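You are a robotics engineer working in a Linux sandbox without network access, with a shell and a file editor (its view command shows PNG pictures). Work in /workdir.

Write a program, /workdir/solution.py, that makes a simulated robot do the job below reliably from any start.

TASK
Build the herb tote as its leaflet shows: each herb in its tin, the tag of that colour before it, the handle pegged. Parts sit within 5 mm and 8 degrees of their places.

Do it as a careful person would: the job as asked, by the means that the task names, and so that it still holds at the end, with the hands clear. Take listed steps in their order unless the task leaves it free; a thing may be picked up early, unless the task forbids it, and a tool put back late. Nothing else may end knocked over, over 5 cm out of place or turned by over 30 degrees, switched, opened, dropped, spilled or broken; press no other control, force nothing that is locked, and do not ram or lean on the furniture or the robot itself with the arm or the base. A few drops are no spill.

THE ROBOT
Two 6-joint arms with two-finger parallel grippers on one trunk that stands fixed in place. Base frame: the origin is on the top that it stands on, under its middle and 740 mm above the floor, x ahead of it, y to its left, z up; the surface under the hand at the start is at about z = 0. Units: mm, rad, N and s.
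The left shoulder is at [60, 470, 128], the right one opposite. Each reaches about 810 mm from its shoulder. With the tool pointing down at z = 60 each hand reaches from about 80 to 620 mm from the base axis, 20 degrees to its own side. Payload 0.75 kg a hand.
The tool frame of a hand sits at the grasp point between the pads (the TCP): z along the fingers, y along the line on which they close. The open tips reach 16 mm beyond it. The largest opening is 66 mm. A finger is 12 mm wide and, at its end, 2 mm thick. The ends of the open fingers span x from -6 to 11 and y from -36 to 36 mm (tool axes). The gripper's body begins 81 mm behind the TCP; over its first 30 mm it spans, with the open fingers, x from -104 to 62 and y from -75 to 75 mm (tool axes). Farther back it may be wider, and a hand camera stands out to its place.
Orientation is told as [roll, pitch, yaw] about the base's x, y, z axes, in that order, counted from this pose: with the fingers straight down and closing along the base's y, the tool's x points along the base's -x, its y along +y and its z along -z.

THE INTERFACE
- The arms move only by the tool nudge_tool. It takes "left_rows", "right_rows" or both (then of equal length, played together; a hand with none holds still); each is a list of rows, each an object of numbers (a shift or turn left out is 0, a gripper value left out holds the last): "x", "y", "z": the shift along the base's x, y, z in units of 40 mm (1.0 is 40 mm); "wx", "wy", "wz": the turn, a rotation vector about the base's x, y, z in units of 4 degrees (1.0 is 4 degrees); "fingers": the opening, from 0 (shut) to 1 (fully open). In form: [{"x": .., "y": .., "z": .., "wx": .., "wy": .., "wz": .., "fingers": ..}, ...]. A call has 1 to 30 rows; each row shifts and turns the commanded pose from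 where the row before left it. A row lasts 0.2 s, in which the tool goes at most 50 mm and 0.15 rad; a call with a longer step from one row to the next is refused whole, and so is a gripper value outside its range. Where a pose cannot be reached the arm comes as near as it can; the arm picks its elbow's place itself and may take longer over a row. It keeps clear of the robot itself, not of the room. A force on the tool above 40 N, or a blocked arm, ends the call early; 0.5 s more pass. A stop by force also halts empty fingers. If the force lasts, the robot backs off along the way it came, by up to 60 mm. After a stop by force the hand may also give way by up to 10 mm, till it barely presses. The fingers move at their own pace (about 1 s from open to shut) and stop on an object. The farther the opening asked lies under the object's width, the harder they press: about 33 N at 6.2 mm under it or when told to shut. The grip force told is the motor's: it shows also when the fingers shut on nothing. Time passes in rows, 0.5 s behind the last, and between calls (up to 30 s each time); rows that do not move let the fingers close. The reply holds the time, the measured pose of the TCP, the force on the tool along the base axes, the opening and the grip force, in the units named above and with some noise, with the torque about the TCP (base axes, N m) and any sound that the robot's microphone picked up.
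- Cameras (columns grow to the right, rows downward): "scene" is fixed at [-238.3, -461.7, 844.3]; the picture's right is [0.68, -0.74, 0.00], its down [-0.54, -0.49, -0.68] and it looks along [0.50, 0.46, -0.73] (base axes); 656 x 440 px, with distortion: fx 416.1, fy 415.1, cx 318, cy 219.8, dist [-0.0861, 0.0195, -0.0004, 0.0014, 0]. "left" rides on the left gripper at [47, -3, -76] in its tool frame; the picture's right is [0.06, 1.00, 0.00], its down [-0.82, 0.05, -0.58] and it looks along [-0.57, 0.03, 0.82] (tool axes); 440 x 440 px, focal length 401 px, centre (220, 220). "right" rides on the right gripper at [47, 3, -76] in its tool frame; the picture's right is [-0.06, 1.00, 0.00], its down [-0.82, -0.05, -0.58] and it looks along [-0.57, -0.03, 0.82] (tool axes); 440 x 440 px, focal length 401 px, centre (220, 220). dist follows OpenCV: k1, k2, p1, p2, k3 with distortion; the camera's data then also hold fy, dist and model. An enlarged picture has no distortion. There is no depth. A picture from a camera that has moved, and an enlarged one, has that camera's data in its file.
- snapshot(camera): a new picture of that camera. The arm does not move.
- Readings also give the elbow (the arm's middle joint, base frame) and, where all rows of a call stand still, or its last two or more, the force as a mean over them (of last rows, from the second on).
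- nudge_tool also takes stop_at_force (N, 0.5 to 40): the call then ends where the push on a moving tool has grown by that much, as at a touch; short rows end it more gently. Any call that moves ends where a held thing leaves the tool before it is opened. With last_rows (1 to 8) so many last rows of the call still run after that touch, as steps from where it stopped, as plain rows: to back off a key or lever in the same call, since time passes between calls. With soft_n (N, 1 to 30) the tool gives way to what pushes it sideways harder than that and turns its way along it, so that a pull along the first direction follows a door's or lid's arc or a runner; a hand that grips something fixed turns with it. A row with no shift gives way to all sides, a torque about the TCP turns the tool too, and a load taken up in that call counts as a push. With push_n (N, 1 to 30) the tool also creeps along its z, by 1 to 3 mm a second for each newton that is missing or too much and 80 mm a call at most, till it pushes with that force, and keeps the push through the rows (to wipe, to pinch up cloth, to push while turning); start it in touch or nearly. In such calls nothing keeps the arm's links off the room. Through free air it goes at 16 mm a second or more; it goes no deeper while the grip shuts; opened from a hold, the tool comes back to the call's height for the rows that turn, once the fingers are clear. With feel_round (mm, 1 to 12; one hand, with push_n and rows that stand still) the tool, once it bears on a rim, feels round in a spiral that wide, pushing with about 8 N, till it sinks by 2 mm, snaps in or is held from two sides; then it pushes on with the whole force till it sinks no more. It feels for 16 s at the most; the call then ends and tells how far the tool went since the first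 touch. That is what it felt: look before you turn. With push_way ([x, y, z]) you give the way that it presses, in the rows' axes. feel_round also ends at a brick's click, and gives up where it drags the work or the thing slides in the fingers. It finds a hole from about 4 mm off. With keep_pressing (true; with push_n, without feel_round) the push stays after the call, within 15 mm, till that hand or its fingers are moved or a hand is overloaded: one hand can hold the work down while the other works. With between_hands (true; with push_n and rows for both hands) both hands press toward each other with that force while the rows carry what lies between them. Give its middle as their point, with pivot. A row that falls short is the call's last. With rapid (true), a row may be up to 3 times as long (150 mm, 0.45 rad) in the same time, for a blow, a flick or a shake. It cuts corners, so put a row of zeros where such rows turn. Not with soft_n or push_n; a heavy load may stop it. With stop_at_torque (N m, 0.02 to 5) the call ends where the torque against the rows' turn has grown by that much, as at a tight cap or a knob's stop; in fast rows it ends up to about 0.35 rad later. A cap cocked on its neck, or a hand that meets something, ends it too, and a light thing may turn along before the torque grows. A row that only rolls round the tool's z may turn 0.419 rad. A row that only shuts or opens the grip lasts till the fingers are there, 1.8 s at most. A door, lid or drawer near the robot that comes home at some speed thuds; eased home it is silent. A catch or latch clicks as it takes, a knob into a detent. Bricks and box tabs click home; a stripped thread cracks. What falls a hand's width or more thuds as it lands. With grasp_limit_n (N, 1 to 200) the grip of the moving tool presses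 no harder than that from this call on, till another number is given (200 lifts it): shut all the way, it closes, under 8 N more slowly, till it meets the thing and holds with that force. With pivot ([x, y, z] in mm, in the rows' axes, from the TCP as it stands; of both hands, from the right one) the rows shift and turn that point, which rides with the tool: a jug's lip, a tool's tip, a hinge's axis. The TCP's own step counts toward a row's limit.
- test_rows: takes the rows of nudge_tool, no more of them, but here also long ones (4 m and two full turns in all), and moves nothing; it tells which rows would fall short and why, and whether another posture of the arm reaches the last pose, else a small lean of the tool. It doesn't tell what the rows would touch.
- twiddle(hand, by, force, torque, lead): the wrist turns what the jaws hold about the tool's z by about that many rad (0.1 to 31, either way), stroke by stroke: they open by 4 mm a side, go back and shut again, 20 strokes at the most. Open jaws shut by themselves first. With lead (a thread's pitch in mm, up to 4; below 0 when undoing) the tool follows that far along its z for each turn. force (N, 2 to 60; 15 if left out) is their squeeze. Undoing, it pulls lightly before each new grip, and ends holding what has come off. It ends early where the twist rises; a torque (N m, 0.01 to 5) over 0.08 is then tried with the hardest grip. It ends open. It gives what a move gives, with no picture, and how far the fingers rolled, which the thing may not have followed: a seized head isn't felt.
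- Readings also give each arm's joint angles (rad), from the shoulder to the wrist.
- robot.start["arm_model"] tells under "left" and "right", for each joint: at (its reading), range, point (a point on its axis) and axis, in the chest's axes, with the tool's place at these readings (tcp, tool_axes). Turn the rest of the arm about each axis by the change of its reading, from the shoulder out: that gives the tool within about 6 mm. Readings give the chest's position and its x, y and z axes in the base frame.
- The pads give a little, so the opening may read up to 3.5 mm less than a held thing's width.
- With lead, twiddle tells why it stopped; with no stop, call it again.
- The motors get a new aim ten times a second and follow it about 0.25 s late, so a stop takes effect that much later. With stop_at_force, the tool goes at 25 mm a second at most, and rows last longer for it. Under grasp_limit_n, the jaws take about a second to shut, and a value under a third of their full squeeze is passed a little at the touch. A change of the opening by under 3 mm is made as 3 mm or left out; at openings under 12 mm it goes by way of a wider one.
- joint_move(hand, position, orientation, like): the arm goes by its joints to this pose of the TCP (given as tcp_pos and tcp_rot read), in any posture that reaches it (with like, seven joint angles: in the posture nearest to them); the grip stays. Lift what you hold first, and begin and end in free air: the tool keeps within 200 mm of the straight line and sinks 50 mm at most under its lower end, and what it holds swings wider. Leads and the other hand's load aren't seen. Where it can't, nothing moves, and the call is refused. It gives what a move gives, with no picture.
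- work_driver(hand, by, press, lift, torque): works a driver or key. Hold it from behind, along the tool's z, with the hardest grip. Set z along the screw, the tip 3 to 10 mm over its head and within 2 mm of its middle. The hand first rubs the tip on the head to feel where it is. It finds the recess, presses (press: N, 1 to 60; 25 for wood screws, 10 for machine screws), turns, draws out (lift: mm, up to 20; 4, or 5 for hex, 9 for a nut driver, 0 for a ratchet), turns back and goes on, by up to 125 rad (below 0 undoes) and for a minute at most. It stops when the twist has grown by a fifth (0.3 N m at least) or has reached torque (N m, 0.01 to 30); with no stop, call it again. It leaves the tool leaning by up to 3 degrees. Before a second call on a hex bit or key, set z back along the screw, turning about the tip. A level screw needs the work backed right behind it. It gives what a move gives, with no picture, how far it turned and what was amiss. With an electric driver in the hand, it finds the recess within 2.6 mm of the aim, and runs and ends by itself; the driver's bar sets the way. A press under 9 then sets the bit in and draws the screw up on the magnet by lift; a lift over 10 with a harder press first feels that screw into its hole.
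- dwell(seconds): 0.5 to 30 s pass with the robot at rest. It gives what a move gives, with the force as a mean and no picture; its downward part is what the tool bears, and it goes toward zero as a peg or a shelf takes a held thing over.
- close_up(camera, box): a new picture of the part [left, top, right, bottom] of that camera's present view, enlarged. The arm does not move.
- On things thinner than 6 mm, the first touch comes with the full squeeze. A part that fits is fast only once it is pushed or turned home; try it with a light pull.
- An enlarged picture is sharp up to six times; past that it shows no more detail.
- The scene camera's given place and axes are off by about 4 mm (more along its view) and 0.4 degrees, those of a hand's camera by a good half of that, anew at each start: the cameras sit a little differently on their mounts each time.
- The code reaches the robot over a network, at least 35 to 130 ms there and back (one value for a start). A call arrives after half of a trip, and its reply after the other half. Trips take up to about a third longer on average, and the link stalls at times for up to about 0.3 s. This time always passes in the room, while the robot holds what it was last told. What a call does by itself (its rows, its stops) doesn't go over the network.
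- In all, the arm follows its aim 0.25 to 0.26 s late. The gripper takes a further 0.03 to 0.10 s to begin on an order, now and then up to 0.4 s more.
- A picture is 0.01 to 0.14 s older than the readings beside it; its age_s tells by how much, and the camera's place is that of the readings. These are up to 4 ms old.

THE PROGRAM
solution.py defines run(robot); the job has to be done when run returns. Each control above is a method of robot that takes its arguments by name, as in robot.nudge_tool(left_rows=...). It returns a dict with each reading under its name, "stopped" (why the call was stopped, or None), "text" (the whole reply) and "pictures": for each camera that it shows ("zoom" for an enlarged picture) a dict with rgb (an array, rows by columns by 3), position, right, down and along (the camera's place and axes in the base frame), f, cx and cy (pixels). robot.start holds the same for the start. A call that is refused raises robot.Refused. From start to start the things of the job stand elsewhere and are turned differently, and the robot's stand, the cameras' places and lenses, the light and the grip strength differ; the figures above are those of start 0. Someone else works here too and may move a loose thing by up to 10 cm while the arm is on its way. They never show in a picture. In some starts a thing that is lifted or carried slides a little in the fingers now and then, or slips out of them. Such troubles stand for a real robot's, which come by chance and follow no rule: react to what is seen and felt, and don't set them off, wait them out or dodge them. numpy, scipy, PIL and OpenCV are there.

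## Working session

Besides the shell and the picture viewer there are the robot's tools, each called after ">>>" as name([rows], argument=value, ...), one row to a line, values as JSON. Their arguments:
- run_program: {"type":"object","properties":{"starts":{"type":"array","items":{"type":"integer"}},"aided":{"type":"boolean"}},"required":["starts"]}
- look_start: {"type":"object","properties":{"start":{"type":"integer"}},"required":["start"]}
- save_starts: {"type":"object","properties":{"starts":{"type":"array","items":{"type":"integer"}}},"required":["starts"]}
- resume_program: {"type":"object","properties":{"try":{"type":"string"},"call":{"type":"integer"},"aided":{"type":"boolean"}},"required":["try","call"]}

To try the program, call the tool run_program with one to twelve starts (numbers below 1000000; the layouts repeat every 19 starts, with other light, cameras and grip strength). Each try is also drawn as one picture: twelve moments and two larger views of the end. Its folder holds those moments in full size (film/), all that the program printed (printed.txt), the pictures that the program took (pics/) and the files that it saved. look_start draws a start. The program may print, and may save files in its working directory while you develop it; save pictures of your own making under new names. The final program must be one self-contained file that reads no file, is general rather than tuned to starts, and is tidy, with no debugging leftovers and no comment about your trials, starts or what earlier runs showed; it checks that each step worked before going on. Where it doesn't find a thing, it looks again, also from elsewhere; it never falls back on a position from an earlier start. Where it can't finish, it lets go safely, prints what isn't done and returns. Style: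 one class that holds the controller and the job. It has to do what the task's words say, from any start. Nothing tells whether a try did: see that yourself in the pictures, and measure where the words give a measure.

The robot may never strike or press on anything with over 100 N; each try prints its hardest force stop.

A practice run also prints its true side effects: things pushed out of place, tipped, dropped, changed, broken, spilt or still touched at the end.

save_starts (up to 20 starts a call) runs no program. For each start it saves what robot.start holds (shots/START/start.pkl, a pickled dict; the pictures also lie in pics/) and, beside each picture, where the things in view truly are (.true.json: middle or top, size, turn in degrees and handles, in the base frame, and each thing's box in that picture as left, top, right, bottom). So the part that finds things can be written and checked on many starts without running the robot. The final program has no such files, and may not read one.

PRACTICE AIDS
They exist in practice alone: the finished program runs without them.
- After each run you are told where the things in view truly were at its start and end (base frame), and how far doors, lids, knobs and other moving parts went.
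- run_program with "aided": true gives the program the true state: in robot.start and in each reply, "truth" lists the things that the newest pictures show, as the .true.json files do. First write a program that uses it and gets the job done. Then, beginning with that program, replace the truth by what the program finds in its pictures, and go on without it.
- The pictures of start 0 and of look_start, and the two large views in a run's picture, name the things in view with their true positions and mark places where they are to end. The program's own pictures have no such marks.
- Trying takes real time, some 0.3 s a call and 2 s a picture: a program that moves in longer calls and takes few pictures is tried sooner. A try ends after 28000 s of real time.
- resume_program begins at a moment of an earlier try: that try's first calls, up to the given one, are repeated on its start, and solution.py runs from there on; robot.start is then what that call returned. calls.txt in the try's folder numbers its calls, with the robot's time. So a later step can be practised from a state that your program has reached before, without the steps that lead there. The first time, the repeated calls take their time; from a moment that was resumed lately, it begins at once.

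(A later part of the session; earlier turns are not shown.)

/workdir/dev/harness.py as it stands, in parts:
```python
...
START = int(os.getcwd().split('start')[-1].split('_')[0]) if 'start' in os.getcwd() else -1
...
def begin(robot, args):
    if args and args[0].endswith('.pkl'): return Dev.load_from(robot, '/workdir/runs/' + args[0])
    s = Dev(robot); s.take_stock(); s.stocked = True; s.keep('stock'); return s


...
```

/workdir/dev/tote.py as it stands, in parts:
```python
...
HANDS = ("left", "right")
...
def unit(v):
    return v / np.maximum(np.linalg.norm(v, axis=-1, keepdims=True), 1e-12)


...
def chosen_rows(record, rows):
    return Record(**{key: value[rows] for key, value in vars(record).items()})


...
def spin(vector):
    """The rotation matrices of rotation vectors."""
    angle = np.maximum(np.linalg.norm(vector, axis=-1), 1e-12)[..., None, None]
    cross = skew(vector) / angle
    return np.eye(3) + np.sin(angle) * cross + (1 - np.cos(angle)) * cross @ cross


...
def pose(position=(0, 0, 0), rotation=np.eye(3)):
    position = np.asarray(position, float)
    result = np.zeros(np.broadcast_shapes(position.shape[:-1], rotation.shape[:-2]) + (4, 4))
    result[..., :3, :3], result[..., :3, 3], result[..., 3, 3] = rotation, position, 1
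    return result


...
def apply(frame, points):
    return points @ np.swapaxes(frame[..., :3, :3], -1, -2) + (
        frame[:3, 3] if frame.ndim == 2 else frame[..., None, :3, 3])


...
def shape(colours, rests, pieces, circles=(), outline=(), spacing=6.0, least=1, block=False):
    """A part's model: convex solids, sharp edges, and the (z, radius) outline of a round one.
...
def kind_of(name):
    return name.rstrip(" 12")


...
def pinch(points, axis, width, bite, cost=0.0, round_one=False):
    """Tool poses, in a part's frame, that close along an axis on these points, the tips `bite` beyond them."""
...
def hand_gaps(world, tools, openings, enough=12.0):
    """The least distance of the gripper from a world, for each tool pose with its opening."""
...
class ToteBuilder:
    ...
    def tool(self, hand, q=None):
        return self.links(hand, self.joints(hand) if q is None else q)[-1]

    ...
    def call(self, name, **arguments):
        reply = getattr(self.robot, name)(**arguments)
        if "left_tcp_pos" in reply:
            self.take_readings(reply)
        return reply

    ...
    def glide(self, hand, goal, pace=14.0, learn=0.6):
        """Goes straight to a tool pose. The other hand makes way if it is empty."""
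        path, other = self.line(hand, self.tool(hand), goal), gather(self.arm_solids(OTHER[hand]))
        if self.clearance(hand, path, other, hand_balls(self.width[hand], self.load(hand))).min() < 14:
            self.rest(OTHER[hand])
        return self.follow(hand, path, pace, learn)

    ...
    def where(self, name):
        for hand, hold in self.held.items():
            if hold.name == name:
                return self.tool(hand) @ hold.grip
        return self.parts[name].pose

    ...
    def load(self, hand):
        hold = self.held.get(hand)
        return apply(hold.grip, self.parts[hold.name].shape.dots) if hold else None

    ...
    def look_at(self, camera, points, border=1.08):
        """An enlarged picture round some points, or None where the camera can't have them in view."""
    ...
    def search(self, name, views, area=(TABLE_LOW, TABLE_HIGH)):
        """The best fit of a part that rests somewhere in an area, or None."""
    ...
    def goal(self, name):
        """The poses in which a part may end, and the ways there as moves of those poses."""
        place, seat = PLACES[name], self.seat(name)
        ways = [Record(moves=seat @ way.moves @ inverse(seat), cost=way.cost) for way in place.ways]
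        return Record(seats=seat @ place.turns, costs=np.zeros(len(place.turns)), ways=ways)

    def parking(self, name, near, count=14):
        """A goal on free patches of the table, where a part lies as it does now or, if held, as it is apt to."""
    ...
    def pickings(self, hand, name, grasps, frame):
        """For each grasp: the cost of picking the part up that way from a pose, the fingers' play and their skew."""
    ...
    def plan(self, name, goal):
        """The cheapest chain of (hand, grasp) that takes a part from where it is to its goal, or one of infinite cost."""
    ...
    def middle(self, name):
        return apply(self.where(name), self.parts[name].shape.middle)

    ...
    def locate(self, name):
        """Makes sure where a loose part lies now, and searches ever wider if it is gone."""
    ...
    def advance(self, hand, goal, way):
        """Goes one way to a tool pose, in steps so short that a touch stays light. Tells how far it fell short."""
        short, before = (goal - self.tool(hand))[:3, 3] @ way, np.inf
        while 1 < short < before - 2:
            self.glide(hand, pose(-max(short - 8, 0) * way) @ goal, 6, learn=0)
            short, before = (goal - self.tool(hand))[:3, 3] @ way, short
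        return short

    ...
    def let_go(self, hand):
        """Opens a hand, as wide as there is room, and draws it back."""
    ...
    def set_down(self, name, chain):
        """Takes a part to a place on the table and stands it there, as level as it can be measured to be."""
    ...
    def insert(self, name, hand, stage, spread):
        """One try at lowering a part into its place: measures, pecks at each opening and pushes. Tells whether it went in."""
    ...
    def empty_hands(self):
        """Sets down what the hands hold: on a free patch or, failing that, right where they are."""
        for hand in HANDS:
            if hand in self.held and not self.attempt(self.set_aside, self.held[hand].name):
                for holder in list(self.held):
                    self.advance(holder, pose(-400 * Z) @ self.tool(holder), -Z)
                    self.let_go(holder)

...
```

View /workdir/view/a.png

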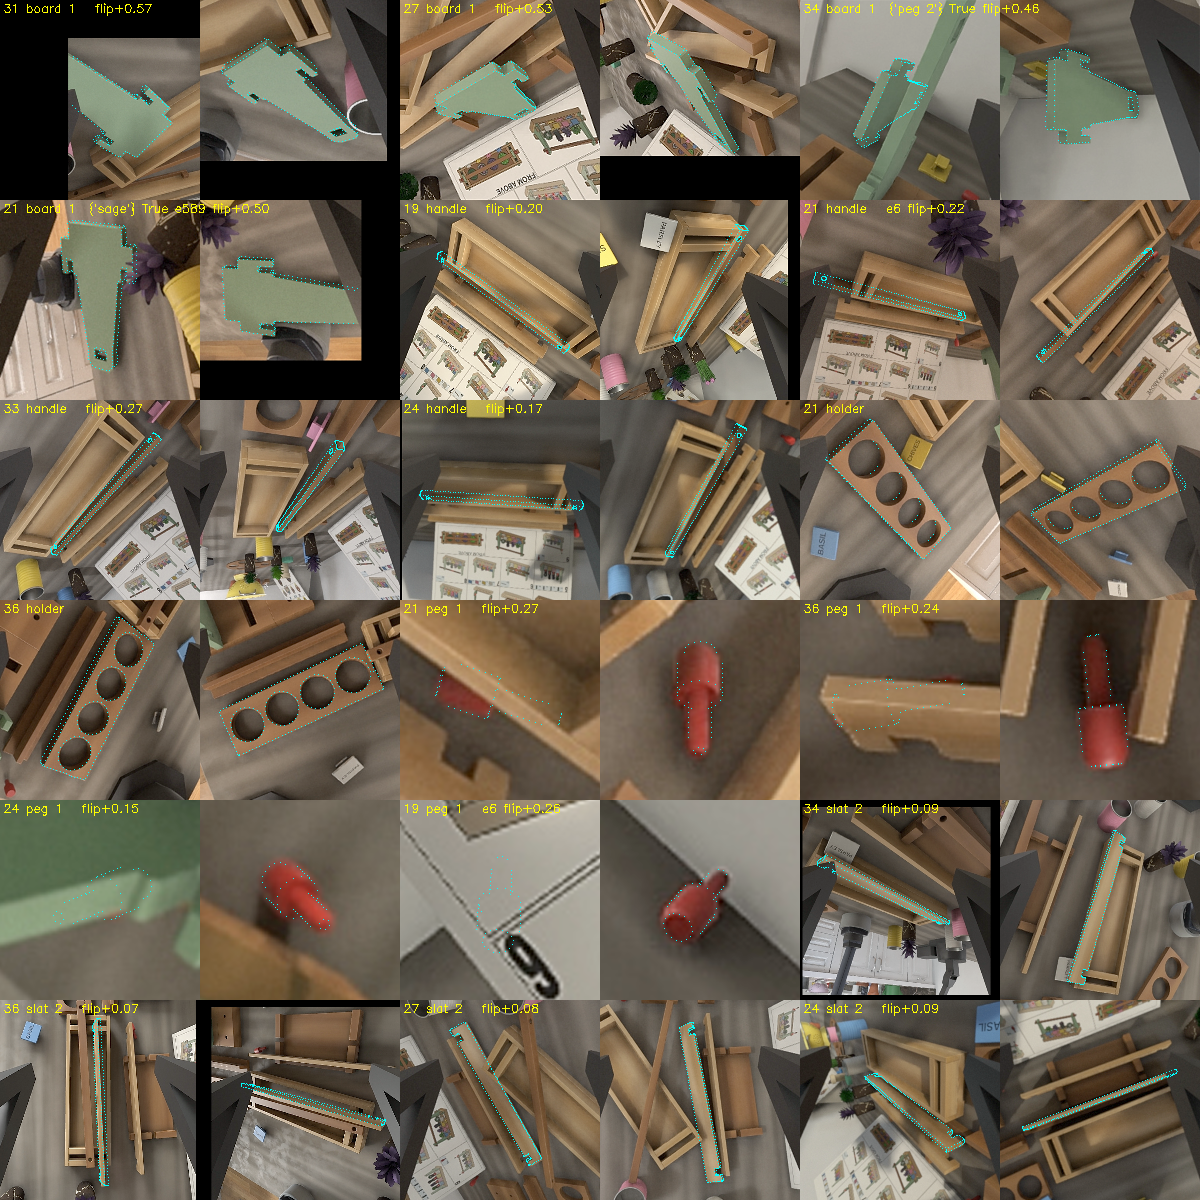

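```bash
cd /workdir/runs; for d in 025_*; do echo "== $d"; grep -n -B6 -m3 -E "slipped|!! nudge_tool.*(left|leaves|lost|held)" $d/log.txt | grep -E "plan|pick|!!|TROUBLE|fingers" | cut -c1-190 | head -8; done 2>/dev/null | head -70
```

```text
== 025_start19
39- 144   43   fingers left 0.0 -> 7.3 29.5
41: 146   43   !! nudge_tool stopped in row 7 (left hand): the held thing left the tool; the commanded pose is now the measured one stopped in row 7 (left hand): the held thing left the tool
43- 149   43    fingers left 8.8 -> 10.0 0.1
44: 149   43  TROUBLE holder it slipped out of the fingers
217- 551   69   fingers right 0.0 -> 52.3 18.4
219: 553   69   !! nudge_tool stopped in row 6 (right hand): the held thing left the tool; the commanded pose is now the measured one stopped in row 6 (right hand): the held thing left the t
== 025_start20
730:1483  141    !! nudge_tool None left hand out of reach, approached as far as the arm can: row 1 (row 1: the arm would meet the robot's body; short by 5.0 mm and 0.035 rad)
745:1510  144    !! nudge_tool None left hand out of reach, approached as far as the arm can: row 1 (row 1: the arm would meet the robot's body; short by 4.0 mm and 0.017 rad)
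760:1536  146    !! nudge_tool None left hand out of reach, approached as far as the arm can: row 1 (row 1: the arm would meet the robot's body; short by 3.0 mm and 0.0 rad)
== 025_start22
627:1252  121   !! nudge_tool None left hand out of reach, approached as far as the arm can: row 24 (row 24: the arm would meet the robot's body; short by 2.0 mm and 0.07 rad)
== 025_start23
516- 958  101   fingers right 0.0 -> 7.0 33.1
518: 960  101   !! nudge_tool stopped in row 9 (right hand): the held thing left the tool; the commanded pose is now the measured one stopped in row 9 (right hand): the held thing left the t
520- 963  101   fingers right 8.0 -> 8.0 0.1
521: 963  101  TROUBLE slat 2 it slipped out of the fingers
== 025_start25
477- 936  102   fingers right 0.0 -> 7.0 33.4
478: 937  102   !! nudge_tool stopped in row 7 (right hand): the held thing left the tool; the commanded pose is now the measured one stopped in row 7 (right hand): the held thing left the t
479- 938  102   fingers right 8.0 -> 8.1 0.0
480: 938  102  TROUBLE slat 1 it slipped out of the fingers
== 025_start26
== 025_start28
469- 903   85   fingers left 0.0 -> 6.9 33.0
471: 905   86   !! nudge_tool stopped in row 14 (left hand): the held thing left the tool; the commanded pose is now the measured one stopped in row 14 (left hand): the held thing left the t
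473- 908   86    fingers left 8.0 -> 8.0 0.1
474: 908   86  TROUBLE slat 1 it slipped out of the fingers
== 025_start30
39- 147   47   fingers left 0.0 -> 7.3 23.5
40: 148   47   !! nudge_tool stopped in row 8 (left hand): the held thing left the tool; the commanded pose is now the measured one stopped in row 8 (left hand): the held thing left the tool
41- 149   47   fingers left 8.8 -> 10.0 0.2
42: 149   47  TROUBLE holder it slipped out of the fingers
== 025_start32
481- 946  100   fingers left 0.0 -> 32.9 33.4
483- 948  100    fingers right 24.0 -> 23.9 0.0
485: 952  101   !! nudge_tool stopped in row 19 (left hand): the held thing left the tool; the commanded pose is now the measured one stopped in row 19 (left hand): the held thing left the t
487- 955  102    fingers left 34.0 -> 34.0 0.2
488: 955  102  TROUBLE slat 2 it slipped out of the fingers
== 025_start34
== 025_start35
== 025_start37
```

```bash
cd /workdir/runs; python3 - <<'EOF'
import glob,re,numpy as np
# first measured shift of the held part after each pick
rows={}
for d in sorted(glob.glob('025_*')):
    L=open(d+'/log.txt').read().split('\n'); name=None
    for l in L:
        m=re.search(r'> put (.+?) (left|right)',l)
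        if m: name=m.group(1); continue
        if name and 'fit#' in l:
            m=re.search(r'\['+re.escape(name)+r' s([\d.]+) n(\d+) d\[(.*?)\]',l)
            if m:
                v=np.array(m.group(3).split(),float); rows.setdefault(d[-2:],[]).append((name,v)); name=None
for k,r in rows.items():
    print(k,' '.join(f"{n.replace(' ','')[:7]}:{np.linalg.norm(v[:3]):.0f}/{np.linalg.norm(v[3:]):.0f}" for n,v in r if np.linalg.norm(v[:3])>3.5 or np.linalg.norm(v[3:])>5))
EOF
```

```text
19 
20 
22 
23 board2:4/1 slat2:4/2
25 board2:5/1
26 slat2:4/1
28 pinktin:4/1
30 
32 
34 
35 whiteta:4/2
37 
```

```bash
cd /workdir/runs; python3 - <<'EOF'
import glob,re,collections
picks=collections.Counter(); 
for d in sorted(glob.glob('0*_start*')):
    try: L=open(d+'/log.txt').read().split('\n')
    except: continue
    name=None; n=0; plan=''; drop=False; c0=0
    for l in L:
        m=re.search(r'plan (.+?) give.*?\((.*)',l)
        if m: plan=m.group(2)
        m=re.search(r'> (pick|hand_over) (.+?) (left|right)',l)
        if m: name=m.group(2); picks[name.rstrip(' 12').split()[-1]]+=1; n+=1; drop=False
        if 'fingers' in l and ' 0.0 ->' in l: c0=int(l.split()[0]); w=l.split('->')[1]
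        if 'DROP' in l: drop=True
        if 'held thing left' in l and not drop: print(d,name,'pick#',n,'calls after shut',int(l.split()[0])-c0,re.search(r'row \d+',l).group(),w,plan[:70])
print(picks)
EOF
head -c 1500 025_start25/printed.txt; ls 025_start25
```

```text
938 slat 1 it slipped out of the fingers
left: [] 1984
calls.txt
ck_basil.pkl
ck_blue_tag.pkl
ck_blue_tin.pkl
ck_board_1.pkl
ck_board_2.pkl
ck_chives.pkl
ck_handle.pkl
ck_holder.pkl
ck_parsley.pkl
ck_peg_1.pkl
ck_peg_2.pkl
ck_pink_tag.pkl
ck_pink_tin.pkl
ck_sage.pkl
ck_slat_1.pkl
ck_slat_2.pkl
ck_stock.pkl
ck_white_tag.pkl
ck_white_tin.pkl
ck_yellow_tag.pkl
ck_yellow_tin.pkl
dbg
film
film.png
log.txt
pics
printed.txt
solution.pyTraceback (most recent call last):
  File "<stdin>", line 14, in <module>
NameError: name 'w' is not defined
```

```bash
cd /workdir/runs; cat > ../dev/slips.py <<'EOF'
import glob,re,collections,sys
picks=collections.Counter()
for d in sorted(glob.glob('/workdir/runs/'+(sys.argv[1] if len(sys.argv)>1 else '0')+'*_start*')):
    try: L=open(d+'/log.txt').read().split('\n')
    except: continue
    name=None; n=0; plan=w=''; drop=False; c0=0
    for l in L:
        m=re.search(r'plan (.+?) give.*?\((.*)',l)
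        if m: plan=m.group(2)
        m=re.search(r'> (pick|hand_over) (.+?) (left|right)',l)
        if m: name=m.group(2); picks[name.rstrip(' 12').split()[-1]]+=1; n+=1; drop=False
        if 'fingers' in l and ' 0.0 ->' in l: c0=int(l.split()[0]); w=l.split('->')[1]
        if 'DROP' in l: drop=True
        if 'held thing left' in l and not drop and '026_' not in d: print(d[14:],name,'pick#',n,'calls after shut',int(l.split()[0])-c0,re.search(r'row \d+',l).group(),w,plan[:70])
print(picks)
EOF
python3 ../dev/slips.py; grep -h "held thing left" -B3 026_*/log.txt | grep -v DROP | grep -c "held thing"; grep -c DROP 026_*/log.txt | tr '\n' ' '; grep -h "^.* E " 026_*/log.txt | wc -l
```

```text
018_start21 None pick# 0 calls after shut 138 row 3  
020_start31 slat 2 pick# 14 calls after shut 1 row 7  6.8 28.5 
021_start25 slat 1 pick# 3 calls after shut 1 row 7  7.0 33.0 
021_start25 handle pick# 7 calls after shut 123 row 20  16.9 32.6 
025_start19 holder pick# 1 calls after shut 2 row 7  7.3 29.5 7.3, ['left w9 k0.0 at[0. 0. 9.] z[ 0. -0. -1.]'])
025_start19 pink tin pick# 7 calls after shut 2 row 6  52.3 18.4 0.8, ['right w52 k0.0 at[ 1.  1. 65.] z[ 0.4  0.2 -0.9]'])
025_start23 slat 2 pick# 16 calls after shut 2 row 9  7.0 33.1 11.2, ['right w8 k0.0 at[-1.  0. 29.] z[-0.6  0.  -0.8]', 'left w34 k0
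025_start25 slat 1 pick# 14 calls after shut 1 row 7  7.0 33.4 13.0, ['right w8 k0.0 at[64.  0. 32.] z[ 0.  0. -1.]'])
025_start28 slat 1 pick# 14 calls after shut 2 row 14  6.9 33.0 7.2, ['left w8 k0.0 at[ 8.  0. 32.] z[ 0.  0. -1.]'])
025_start30 holder pick# 1 calls after shut 1 row 8  7.3 23.5 5.2, ['left w9 k0.0 at[0. 0. 9.] z[ 0. -0. -1.]'])
025_start32 slat 2 pick# 14 calls after shut 6 row 19  32.9 33.4 10.7, ['right w8 k0.0 at[-1.  0. 29.] z[-0.6  0.  -0.8]', 'left w34 k0
Counter({'tag': 132, 'slat': 104, 'tin': 102, 'board': 86, 'peg': 56, 'parsley': 33, 'handle': 31, 'holder': 29, 'basil': 26, 'sage': 23, 'chives': 23})
0
026_start19/log.txt:10 026_start21/log.txt:10 026_start22/log.txt:8 026_start24/log.txt:9 026_start27/log.txt:10 026_start29/log.txt:9 026_start31/log.txt:10 026_start33/log.txt:11 026_start34/log.txt:9 026_start36/log.txt:10 87
```

```bash
cd /workdir/runs; ls -d 02[0-3]_* | tr '\n' ' '; echo; python3 - <<'EOF'
import glob,re,numpy as np
for d in sorted(glob.glob('025_*')+glob.glob('023_*')):
    L=open(d+'/log.txt').read().split('\n'); name=None; row=[]
    for l in L:
        m=re.search(r'> put (.+?) (left|right)',l)
        if m: name=m.group(1); tot=np.zeros(6); k=0; continue
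        if name and ('peck' in l or 'advance' in l or 'thread' in l): row.append((name,tot)); name=None
        if name and 'fit#' in l:
            m=re.search(r'\['+re.escape(name)+r' s([\d.]+) n(\d+) d\[(.*?)\]',l)
            if m and k<1: tot=tot+np.array(m.group(3).split(),float); k+=1
    print(d[:3],d[-2:],' '.join(f"{n.split()[-1][:1] if 0 else n.replace(' ','')[:2]+n[-1]}{v[2]:+.0f}" for n,v in row if abs(v[2])>=1.5))
EOF
```

```text
020_start21 020_start22 020_start24 020_start27 020_start29 020_start31 020_start33 020_start36 021_start23 021_start25 021_start26 021_start29 021_start31 021_start36 022_start25 023_start21 023_start23 023_start25 023_start26 023_start27 023_start29 023_start31 023_start32 023_start35 023_start36 
023 21 bo1-2 sl2-3
023 23 
023 25 
023 26 sl1-2 sl2-2
023 27 
023 29 bo2+2 hae+2
023 31 bo1+2 sl2-3 pe1+2 pe2-2
023 32 
023 35 
023 36 bo2-2 sl1+3 sl2+3
025 19 bo1-3
025 20 pin+3 pig-3
025 22 pin-2 whn+2 sae-2 chs-2 pig-2 hae-2 pe2-2
025 23 bo2-4 pin-2 chs-2
025 25 bo2-5 sae-2 pig-2 whg-2
025 26 pin-2 pe1-2
025 28 bal-2
025 30 bln+2
025 32 yen-2
025 34 bal-2 sae-2
025 35 yen-2 sae-2 blg+2
025 37 bo2-2 whn+2 sae-2 sl1-3 sl1-2 blg-3
```

```bash
cd /workdir; cat dev/ed.py | head -30; cat dev/build.py; python3 - <<'EOF'
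import pickle,glob
import sys; sys.path.insert(0,'dev')
import json
t=json.load(open(sorted(glob.glob('shots/2/pics/*.true.json'))[0])); print(t if not isinstance(t,list) else t[:2])
EOF
```

```text
def sub(p,a,b):
    p='/workdir/'+p; t=open(p).read(); assert t.count(a)==1,(p,t.count(a),a); open(p,'w').write(t.replace(a,b))
def method(p,name,new):
    """replace a whole method (or top-level def) by new text"""
    import re
    p='/workdir/'+p; t=open(p).read(); m=re.search(r'^( *)def '+name+r'\(',t,re.M); assert m,(p,name)
    ind=m.group(1); e=re.search(r'\n\n+'+ind+r'(def |@|# ---)|\n\n+\S',t[m.start():]); end=m.start()+e.start()+1 if e else len(t)
    open(p,'w').write(t[:m.start()]+new.lstrip('\n')+t[end:])
import glob,sys
src=''.join(open(f).read() for f in sorted(glob.glob('/workdir/src/*.py')))
open('/workdir/dev/tote.py','w').write(src)
if len(sys.argv)>1:
    extra='' if sys.argv[1]=='final' else open('/workdir/dev/harness.py').read()+open(f'/workdir/dev/scripts/{sys.argv[1]}.py').read().replace('ARGS',repr(sys.argv[2:]))
    open('/workdir/solution.py','w').write(src+extra)
{'time_s': 0.0, 'things': [{'name': 'pine tote floor', 'centre': [284.0, 0.0, 18.0], 'size': [340.0, 100.0, 36.0], 'yaw': -90.0, 'tilt': 0, 'foot_top_z': [0.0, 36.0]}, {'name': 'four-hole tin holder', 'centre': [183.0, 273.0, 8.0], 'size': [263.0, 82.0, 16.0], 'yaw': -180.0, 'tilt': 0, 'foot_top_z': [0.0, 16.0]}, {'name': 'green end board', 'centre': [469.0, 410.0, 115.0], 'size': [12.0, 112.0, 220.0], 'yaw': -90.0, 'tilt': 0, 'foot_top_z': [5.0, 225.0], 'box': [347, 139, 440, 302]}, {'name': 'pine slat', 'centre': [397.0, -18.0, 22.0], 'size': [344.0, 8.0, 34.0], 'yaw': -88.0, 'tilt': 0, 'foot_top_z': [5.0, 39.0], 'box': [0, 82, 34, 109]}, {'name': 'pink herb tag', 'centre': [583.0, 461.0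, 9.0], 'size': [44.0, 16.0, 38.0], 'yaw': -97.0, 'tilt': 132, 'foot_top_z': [-9.0, 28.0], 'box': [356, 295, 383, 302]}, {'name': 'green end board', 'centre': [469.0, 345.0, 115.0], 'size': [12.0, 112.0, 220.0], 'yaw': -90.0, 'tilt': 0, 'foot_top_z': [5.0, 225.0], 'box': [273, 136, 386, 440]}, {'name': 'pine slat', 'centre': [437.0, -17.0, 22.0], 'size': [344.0, 8.0, 34.0], 'yaw': -88.0, 'tilt': 0, 'foot_top_z': [5.0, 39.0], 'box': [0, 135, 29, 142]}, {'name': 'chive plug', 'centre': [521.0, -257.0, 74.0], 'size': [44.0, 44.0, 148.0], 'yaw': 26.0, 'tilt': 0, 'foot_top_z': [0.0, 148.0]}, {'name': 'blue herb tin', 'centre': [255.0, -416.0, 40.0], 'size': [54.0, 54.0, 80.0], 'yaw': -52.0, 'tilt': 0, 'foot_top_z': [0.0, 80.0]}, {'name': 'tote handle', 'centre': [477.0, -16.0, 26.0], 'size': [368.0, 18.0, 14.0], 'yaw': -88.0, 'tilt': 0, 'foot_top_z': [19.0, 33.0]}, {'name': 'blue herb tag', 'centre': [232.0, 388.0, 9.0], 'size': [44.0, 16.0, 38.0], 'yaw': -51.0, 'tilt': 132, 'foot_top_z': [-9.0, 28.0]}, {'name': 'red wooden peg', 'centre': [490.0, 203.0, 20.0], 'size': [14.0, 14.0, 40.0], 'yaw': 35.0, 'tilt': 0, 'foot_top_z': [0.0, 40.0], 'box': [99, 199, 121, 233]}, {'name': 'purple sage plug', 'centre': [82.0, -110.0, 66.0], 'size': [46.0, 46.0, 132.0], 'yaw': -125.0, 'tilt': 0, 'foot_top_z': [0.0, 132.0]}, {'name': 'red wooden peg', 'centre': [360.0, 142.0, 20.0], 'size': [14.0, 14.0, 40.0], 'yaw': 36.0, 'tilt': 0, 'foot_top_z': [0.0, 40.0], 'box': [0, 31, 11, 53]}, {'name': 'yellow herb tin', 'centre': [137.0, 64.0, 40.0], 'size': [54.0, 54.0, 80.0], 'yaw': 42.0, 'tilt': 0, 'foot_top_z': [0.0, 80.0]}, {'name': 'pink herb tin', 'centre': [163.0, -269.0, 40.0], 'size': [54.0, 54.0, 80.0], 'yaw': -137.0, 'tilt': 0, 'foot_top_z': [0.0, 80.0]}]}
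```

```bash
cd /workdir; cat > dev/scripts/e.py <<'EOF'


def run(robot):
    try:
        s = begin(robot, ARGS); s.pictures = False
        def truth(name):
            s.look_at('scene', apply(s.where(name), s.parts[name].shape.corners), 1.3)
            key = {'handle': 'handle', 'slat': 'slat', 'board': 'board'}[kind_of(name)]
            c = [t for t in s.truth if key in t['name']]
            t = min(c, key=lambda t: np.linalg.norm(np.array(t['centre']) - s.middle(name)), default=None)
            return t and (np.array(t['centre']) - s.middle(name), t['tilt'])
        def trial(name, points, axis, width, bite, lean):
            try:
                s.locate(name); g = pinch(points, axis, width, bite); g.span = g.width; g.depth = 0 * g.width
                g = chosen_rows(g, hand_gaps(s.parts[name].shape.bulk, g.tool, g.span + 10, 5) > 1.5)
                W = s.where(name) @ g.tool; out = unit((W[:, :3, 3] - s.middle(name)) * [1, 1, 0])
                g.cost = 40 * np.abs(np.arctan2(-(W[:, :3, 2] * out).sum(1), -W[:, 2, 2]) - lean); best = []
                for h in HANDS:
                    f = Record(**vars(g)); c, f.play, f.skew = s.pickings(h, name, g, s.where(name)); k = np.argmin(c); best.append((c[k], h, chosen_rows(f, k), g.cost[k]))
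                c, h, grasp, off = min(best, key=lambda b: b[0])
                if c > 60 or off > 15: print(name, points[0], lean, 'no grasp'); return
                s.held[h] = s.grasp(name, h, grasp); T = s.tool(h); t0 = truth(name); P = s.where(name)
                s.glide(h, pose(60 * Z) @ T); s.call('dwell', seconds=3); t1 = truth(name)
                print(name, points[0], lean, 'w', s.width[h], t0 and t1 and t1[0] - t0[0], t0 and t0[1], t1 and t1[1])
                s.glide(h, pose(8 * Z) @ T); s.advance(h, T, -Z); s.let_go(h); s.parts[name].pose = P
            except RuntimeError as e: print(name, e); s.empty_hands()
        def lay(name):
            s.locate(name); P = s.where(name); best = None
            for rest in s.parts[name].shape.rests[1:]:
                s.parts[name].pose = pose(P[:3, 3], spin(rest[0])); goal = s.parking(name, np.array([250, 0, 0]), 30); s.parts[name].pose = P
                goal.ways = [Record(moves=pose(np.outer((70, 40, d), Z)), cost=d) for d in (4, 12, 20, 28)]
                c = s.plan(name, goal); best = c if best is None or c.cost < best.cost else best
            s.set_down(name, best); s.rest('left'); s.rest('right')
        two = lambda x, y, z: [np.array([x, y, z]), np.array([-x, y, z])]
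        if START % 2:
            for x, lean in ((175, 0.8), (175, 0), (140, 0), (110, 0)): trial('handle', two(x, 0, 0), Y, 18, 6, lean)
        else:
            trial('slat 1', two(165, 0, 24), Y, 8, 7, 0.8)
        if START % 3:
            lay('slat 1')
            for x, lean, bite in ((165, 0.6, 1), (165, 0, 2.5), (135, 0, 2.5), (105, 0, 2.5)): trial('slat 1', two(x, 0, 17), Z, 34, bite, lean)
        else:
            lay('board 1')
            for z, w in ((120, 57.4), (145, 51.6), (202, 42)): trial('board 1', [z * Z], Y, w, 4, 0)
    except Exception: print(traceback.format_exc()[-400:])
EOF
python3 dev/build.py e
```

```text
(no output)
```

>>> run_program(starts=[21,22,24,25,29], aided=true)

```text
start 21: the program ran to its end; ended at 393 s after 156 calls; force stops 0; side effects: ht handle is still touched; picture: runs/027_start21/film.png
truly, at the start (base frame, mm): pine tote floor middle [284.0, 0.0, 18.0], turned -90.0 degrees; four-hole tin holder middle [183.0, 273.0, 8.0], turned -180.0 degrees; green end board middle [469.0, 410.0, 115.0], turned -90.0 degrees; pine slat middle [397.0, -18.0, 22.0], turned -88.0 degrees; pink herb tag middle [583.0, 461.0, 9.0], turned -97.0 degrees; green end board middle [469.0, 345.0, 115.0], turned -90.0 degrees; pine slat middle [437.0, -17.0, 22.0], turned -88.0 degrees; chive plug middle [521.0, -257.0, 74.0], turned 26.0 degrees; basil plug middle [399.0, -301.0, 63.0], turned 112.0 degrees; blue herb tin middle [255.0, -416.0, 40.0], turned -52.0 degrees; tote handle middle [477.0, -15.0, 26.0], turned -88.0 degrees; blue herb tag middle [232.0, 388.0, 9.0], turned -51.0 degrees; red wooden peg middle [490.0, 203.0, 20.0], turned 35.0 degrees; purple sage plug middle [82.0, -110.0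, 66.0], turned -125.0 degrees; red wooden peg middle [360.0, 142.0, 20.0], turned 36.0 degrees; yellow herb tin middle [137.0, 64.0, 40.0], turned 42.0 degrees
truly, at the end (base frame, mm): pine tote floor middle [284.0, 0.0, 18.0], turned -90.0 degrees; four-hole tin holder middle [183.0, 273.0, 8.0], turned -180.0 degrees; green end board middle [469.0, 410.0, 115.0], turned -90.0 degrees; pine slat middle [397.0, -18.0, 22.0], turned -88.0 degrees; pink herb tag middle [583.0, 461.0, 9.0], turned -97.0 degrees; green end board middle [469.0, 345.0, 115.0], turned -90.0 degrees; pine slat middle [437.0, -17.0, 22.0], turned -88.0 degrees; chive plug middle [521.0, -257.0, 74.0], turned 26.0 degrees; basil plug middle [399.0, -301.0, 63.0], turned 112.0 degrees; blue herb tin middle [255.0, -416.0, 40.0], turned -52.0 degrees; tote handle middle [478.0, -15.0, 26.0], turned -88.0 degrees; blue herb tag middle [232.0, 388.0, 9.0], turned -51.0 degrees; red wooden peg middle [490.0, 203.0, 20.0], turned 35.0 degrees; purple sage plug middle [82.0, -110.0, 66.0], turned -125.0 degrees; red wooden peg middle [360.0, 142.0, 20.0], turned 36.0 degrees; yellow herb tin middle [137.0, 64.0, 40.0], turned 42.0 degrees
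handle [175   0   0] 0.8 w 17.3 [-0.5 -0.  -0.5] 0 0
ed
    ends = apply(inverse(self.seat("handle")) @ self.where("handle"), PEG_HOLES)
                         ~~~~~~~~~^^^^^^^^^^
  File "solution.py", line 1494, in seat
    frames = [self.where(base) @ pose(place.feature) for base in place.base]
              ~~~~~~~~~~^^^^^^
  File "solution.py", line 715, in where
    return self.parts[name].pose
           ~~~~~~~~~~^^^^^^
KeyError: 'board 2'

start 22: the program ran to its end; ended at 708 s after 306 calls; force stops 0; side effects: none; picture: runs/027_start22/film.png
truly, at the start (base frame, mm): pine tote floor middle [233.0, 4.0, 18.0], turned 65.0 degrees; four-hole tin holder middle [248.0, 367.0, 8.0], turned 89.0 degrees; green end board middle [468.0, 402.0, 115.0], turned -92.0 degrees; pine slat middle [404.0, 3.0, 22.0], turned -92.0 degrees; pink herb tag middle [300.0, 200.0, 8.0], turned -175.0 degrees; green end board middle [466.0, 337.0, 115.0], turned -92.0 degrees; pine slat middle [444.0, 2.0, 22.0], turned -92.0 degrees; chive plug middle [538.0, -368.0, 74.0], turned 31.0 degrees; basil plug middle [192.0, -357.0, 63.0], turned 90.0 degrees; blue herb tin middle [385.0, -231.0, 40.0], turned 151.0 degrees; tote handle middle [484.0, 1.0, 26.0], turned -92.0 degrees; blue herb tag middle [165.0, 291.0, 9.0], turned -10.0 degrees; red wooden peg middle [679.0, 323.0, 20.0], turned -57.0 degrees; purple sage plug middle [520.0, -273.0, 66.0], turned -87.0 degrees; red wooden peg middle [668.0, 260.0, 20.0], turned 108.0 degrees; yellow herb tin middle [315.0, -497.0, 40.0], turned -106.0 degrees
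truly, at the end (base frame, mm): pine tote floor middle [233.0, 4.0, 18.0], turned 65.0 degrees; four-hole tin holder middle [248.0, 367.0, 8.0], turned 89.0 degrees; green end board middle [468.0, 402.0, 115.0], turned -92.0 degrees; pine slat middle [129.0, 138.0, 4.0], turned 91.0 degrees; pink herb tag middle [300.0, 200.0, 8.0], turned -175.0 degrees; green end board middle [466.0, 337.0, 115.0], turned -92.0 degrees; pine slat middle [444.0, 2.0, 22.0], turned -92.0 degrees; chive plug middle [538.0, -368.0, 74.0], turned 31.0 degrees; basil plug middle [192.0, -357.0, 63.0], turned 90.0 degrees; blue herb tin middle [385.0, -231.0, 40.0], turned 151.0 degrees; tote handle middle [484.0, 1.0, 26.0], turned -92.0 degrees; blue herb tag middle [165.0, 291.0, 9.0], turned -10.0 degrees; red wooden peg middle [679.0, 323.0, 20.0], turned -57.0 degrees; purple sage plug middle [520.0, -273.0, 66.0], turned -87.0 degrees; red wooden peg middle [668.0, 260.0, 20.0], turned 108.0 degrees; yellow herb tin middle [315.0, -497.0, 40.0], turned -106.0 degrees
slat 1 [165   0  24] 0.8 w 7.0 [-0.4  0.5 -9.2] 0 2
slat 1 [165   0  17] 0.6 no grasp
slat 1 [165   0  17] 0 no grasp
slat 1 [135   0  17] 0 w 32.9 [0.9 0.  0.2] 90 90
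slat 1 [105   0  17] 0 w 32.9 [-0.2  1.  -0. ] 90 90

start 24: the program ran to its end; ended at 565 s after 249 calls; force stops 0; side effects: none; picture: runs/027_start24/film.png
truly, at the start (base frame, mm): pine tote floor middle [299.0, 104.0, 18.0], turned -93.0 degrees; four-hole tin holder middle [269.0, 435.0, 8.0], turned -90.0 degrees; green end board middle [469.0, 510.0, 115.0], turned -90.0 degrees; pine slat middle [403.0, 103.0, 22.0], turned -94.0 degrees; pink herb tag middle [319.0, 579.0, 10.0], turned 147.0 degrees; green end board middle [469.0, 445.0, 115.0], turned -90.0 degrees; pine slat middle [443.0, 100.0, 22.0], turned -94.0 degrees; chive plug middle [366.0, -320.0, 74.0], turned -147.0 degrees; basil plug middle [73.0, -60.0, 63.0], turned -94.0 degrees; blue herb tin middle [244.0, -135.0, 40.0], turned -50.0 degrees; tote handle middle [483.0, 97.0, 26.0], turned -94.0 degrees; blue herb tag middle [200.0, 327.0, 8.0], turned -103.0 degrees; red wooden peg middle [429.0, 574.0, 20.0], turned 114.0 degrees; red wooden peg middle [493.0, 314.0, 20.0], turned 168.0 degrees; yellow herb tin middle [107.0, -166.0, 40.0], turned -180.0 degrees; pink herb tin middle [266.0, -326.0, 40.0], turned -93.0 degrees
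truly, at the end (base frame, mm): pine tote floor middle [299.0, 104.0, 18.0], turned -93.0 degrees; four-hole tin holder middle [269.0, 435.0, 8.0], turned -90.0 degrees; green end board middle [469.0, 510.0, 115.0], turned -90.0 degrees; pine slat middle [403.0, 102.0, 22.0], turned -94.0 degrees; pink herb tag middle [319.0, 579.0, 10.0], turned 147.0 degrees; green end board middle [110.0, 62.0, 6.0], turned -5.0 degrees; pine slat middle [443.0, 99.0, 30.0], turned -94.0 degrees; chive plug middle [366.0, -320.0, 74.0], turned -147.0 degrees; basil plug middle [73.0, -60.0, 63.0], turned -94.0 degrees; tote handle middle [483.0, 97.0, 26.0], turned -94.0 degrees; red wooden peg middle [429.0, 574.0, 20.0], turned 114.0 degrees; purple sage plug middle [521.0, -186.0, 66.0], turned -43.0 degrees; red wooden peg middle [493.0, 314.0, 20.0], turned 168.0 degrees; yellow herb tin middle [107.0, -166.0, 40.0], turned -180.0 degrees; pink herb tin middle [266.0, -326.0, 40.0], turned -93.0 degrees; yellow herb tag middle [133.0, 133.0, 9.0], turned 90.0 degrees
slat 1 [165   0  24] 0.8 w 6.8 [-0.7 -0.1  0.1] 0 1
board 1 [  0.   0. 120.] 0 w 56.5 [-0.2  0.2  0.6] 90 90
board 1 [  0.   0. 145.] 0 no grasp
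board 1 [  0.   0. 202.] 0 w 41.4 [-0.5 -0.3  0.3] 90 90

start 25: the program ran to its end; ended at 856 s after 405 calls; force stops 0; side effects: none; picture: runs/027_start25/film.png
truly, at the start (base frame, mm): pine tote floor middle [292.0, 5.0, 18.0], turned -90.0 degrees; four-hole tin holder middle [269.0, 335.0, 8.0], turned -90.0 degrees; green end board middle [513.0, 409.0, 115.0], turned -94.0 degrees; pine slat middle [390.0, 2.0, 22.0], turned -89.0 degrees; pink herb tag middle [208.0, 331.0, 10.0], turned -37.0 degrees; green end board middle [508.0, 345.0, 115.0], turned -94.0 degrees; pine slat middle [430.0, 2.0, 22.0], turned -89.0 degrees; chive plug middle [404.0, -223.0, 74.0], turned 82.0 degrees; basil plug middle [328.0, -375.0, 63.0], turned -102.0 degrees; blue herb tin middle [475.0, -307.0, 40.0], turned 153.0 degrees; tote handle middle [470.0, 3.0, 26.0], turned -89.0 degrees; blue herb tag middle [203.0, 408.0, 9.0], turned -8.0 degrees; purple sage plug middle [151.0, -73.0, 66.0], turned 89.0 degrees; red wooden peg middle [199.0, 17.0, 20.0], turned 70.0 degrees; yellow herb tin middle [211.0, -281.0, 40.0], turned -63.0 degrees; pink herb tin middle [307.0, -239.0, 40.0], turned 105.0 degrees
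truly, at the end (base frame, mm): pine tote floor middle [292.0, 5.0, 18.0], turned -90.0 degrees; four-hole tin holder middle [269.0, 335.0, 8.0], turned -90.0 degrees; green end board middle [513.0, 409.0, 115.0], turned -94.0 degrees; pine slat middle [127.0, 167.0, 4.0], turned 104.0 degrees; pink herb tag middle [208.0, 331.0, 10.0], turned -37.0 degrees; green end board middle [508.0, 345.0, 115.0], turned -94.0 degrees; pine slat middle [430.0, 2.0, 22.0], turned -89.0 degrees; chive plug middle [404.0, -223.0, 74.0], turned 82.0 degrees; basil plug middle [328.0, -375.0, 63.0], turned -102.0 degrees; blue herb tin middle [475.0, -307.0, 40.0], turned 153.0 degrees; tote handle middle [469.0, 1.0, 26.0], turned -91.0 degrees; blue herb tag middle [203.0, 408.0, 9.0], turned -8.0 degrees; red wooden peg middle [463.0, 464.0, 20.0], turned 169.0 degrees; red wooden peg middle [199.0, 17.0, 20.0], turned 70.0 degrees; yellow herb tin middle [211.0, -281.0, 40.0], turned -63.0 degrees; pink herb tin middle [307.0, -239.0, 40.0], turned 105.0 degrees
handle [175   0   0] 0.8 w 17.4 [ 1.1 -0.3 -0.2] 13 13
handle [175   0   0] 0 w 17.4 [ 0.  -0.3 -1.9] 14 13
handle [140   0   0] 0 w 17.2 [-0.4  0.7 -0.6] 11 10
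handle [110   0   0] 0 w 16.9 [-0.1 -0.6 -0.5] 10 10
slat 1 [165   0  17] 0.6 no grasp
slat 1 [165   0  17] 0 w 33.0 [ 0.3 -0.7 -0.8] 90 90
slat 1 [135   0  17] 0 w 33.0 [ 0.8 -0.   0.5] 90 90
slat 1 [105   0  17] 0 w 33.0 [0.4 0.3 0.5] 90 90

start 29: the program ran to its end; ended at 891 s after 416 calls; force stops 0; side effects: none; picture: runs/027_start29/film.png
truly, at the start (base frame, mm): pine tote floor middle [284.0, 0.0, 18.0], turned -90.0 degrees; four-hole tin holder middle [272.0, 377.0, 8.0], turned -91.0 degrees; green end board middle [475.0, 411.0, 115.0], turned -87.0 degrees; pine slat middle [409.0, -15.0, 22.0], turned -86.0 degrees; pink herb tag middle [509.0, 475.0, 9.0], turned -149.0 degrees; green end board middle [478.0, 346.0, 115.0], turned -87.0 degrees; pine slat middle [449.0, -12.0, 22.0], turned -86.0 degrees; chive plug middle [560.0, -365.0, 74.0], turned -76.0 degrees; basil plug middle [356.0, -457.0, 63.0], turned -123.0 degrees; blue herb tin middle [58.0, -285.0, 40.0], turned 65.0 degrees; tote handle middle [489.0, -10.0, 26.0], turned -86.0 degrees; blue herb tag middle [253.0, 409.0, 12.0], turned 89.0 degrees; red wooden peg middle [612.0, 298.0, 20.0], turned -34.0 degrees; purple sage plug middle [455.0, -238.0, 66.0], turned -173.0 degrees; red wooden peg middle [288.0, 204.0, 20.0], turned -49.0 degrees; yellow herb tin middle [131.0, -92.0, 40.0], turned 150.0 degrees
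truly, at the end (base frame, mm): pine tote floor middle [284.0, 0.0, 18.0], turned -90.0 degrees; four-hole tin holder middle [272.0, 377.0, 8.0], turned -91.0 degrees; green end board middle [475.0, 411.0, 115.0], turned -87.0 degrees; pine slat middle [96.0, 152.0, 4.0], turned -80.0 degrees; pink herb tag middle [509.0, 475.0, 9.0], turned -149.0 degrees; green end board middle [478.0, 346.0, 115.0], turned -87.0 degrees; pine slat middle [450.0, -12.0, 22.0], turned -86.0 degrees; chive plug middle [560.0, -365.0, 74.0], turned -76.0 degrees; basil plug middle [356.0, -457.0, 63.0], turned -123.0 degrees; blue herb tin middle [58.0, -285.0, 40.0], turned 65.0 degrees; tote handle middle [490.0, -11.0, 26.0], turned -86.0 degrees; blue herb tag middle [253.0, 409.0, 12.0], turned 89.0 degrees; red wooden peg middle [612.0, 298.0, 20.0], turned -34.0 degrees; purple sage plug middle [455.0, -238.0, 66.0], turned -173.0 degrees; red wooden peg middle [288.0, 204.0, 20.0], turned -49.0 degrees; yellow herb tin middle [131.0, -92.0, 40.0], turned 150.0 degrees
handle [175   0   0] 0.8 w 17.5 [-0.4  0.6 -0. ] 0 0
handle [175   0   0] 0 w 17.5 [-1.1 -0.   0.1] 2 2
handle [140   0   0] 0 w 16.9 [-0.1  0.3 -0.6] 0 0
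handle [110   0   0] 0 w 16.9 [-0.3 -0.9 -0.2] 0 0
slat 1 [165   0  17] 0.6 no grasp
slat 1 [165   0  17] 0 w 32.9 [-1.3 -0.2 -0.1] 90 90
slat 1 [135   0  17] 0 w 32.9 [-0.8 -0.3  0.1] 90 90
slat 1 [105   0  17] 0 w 32.9 [-0.8  0.1  0.1] 90 90
```

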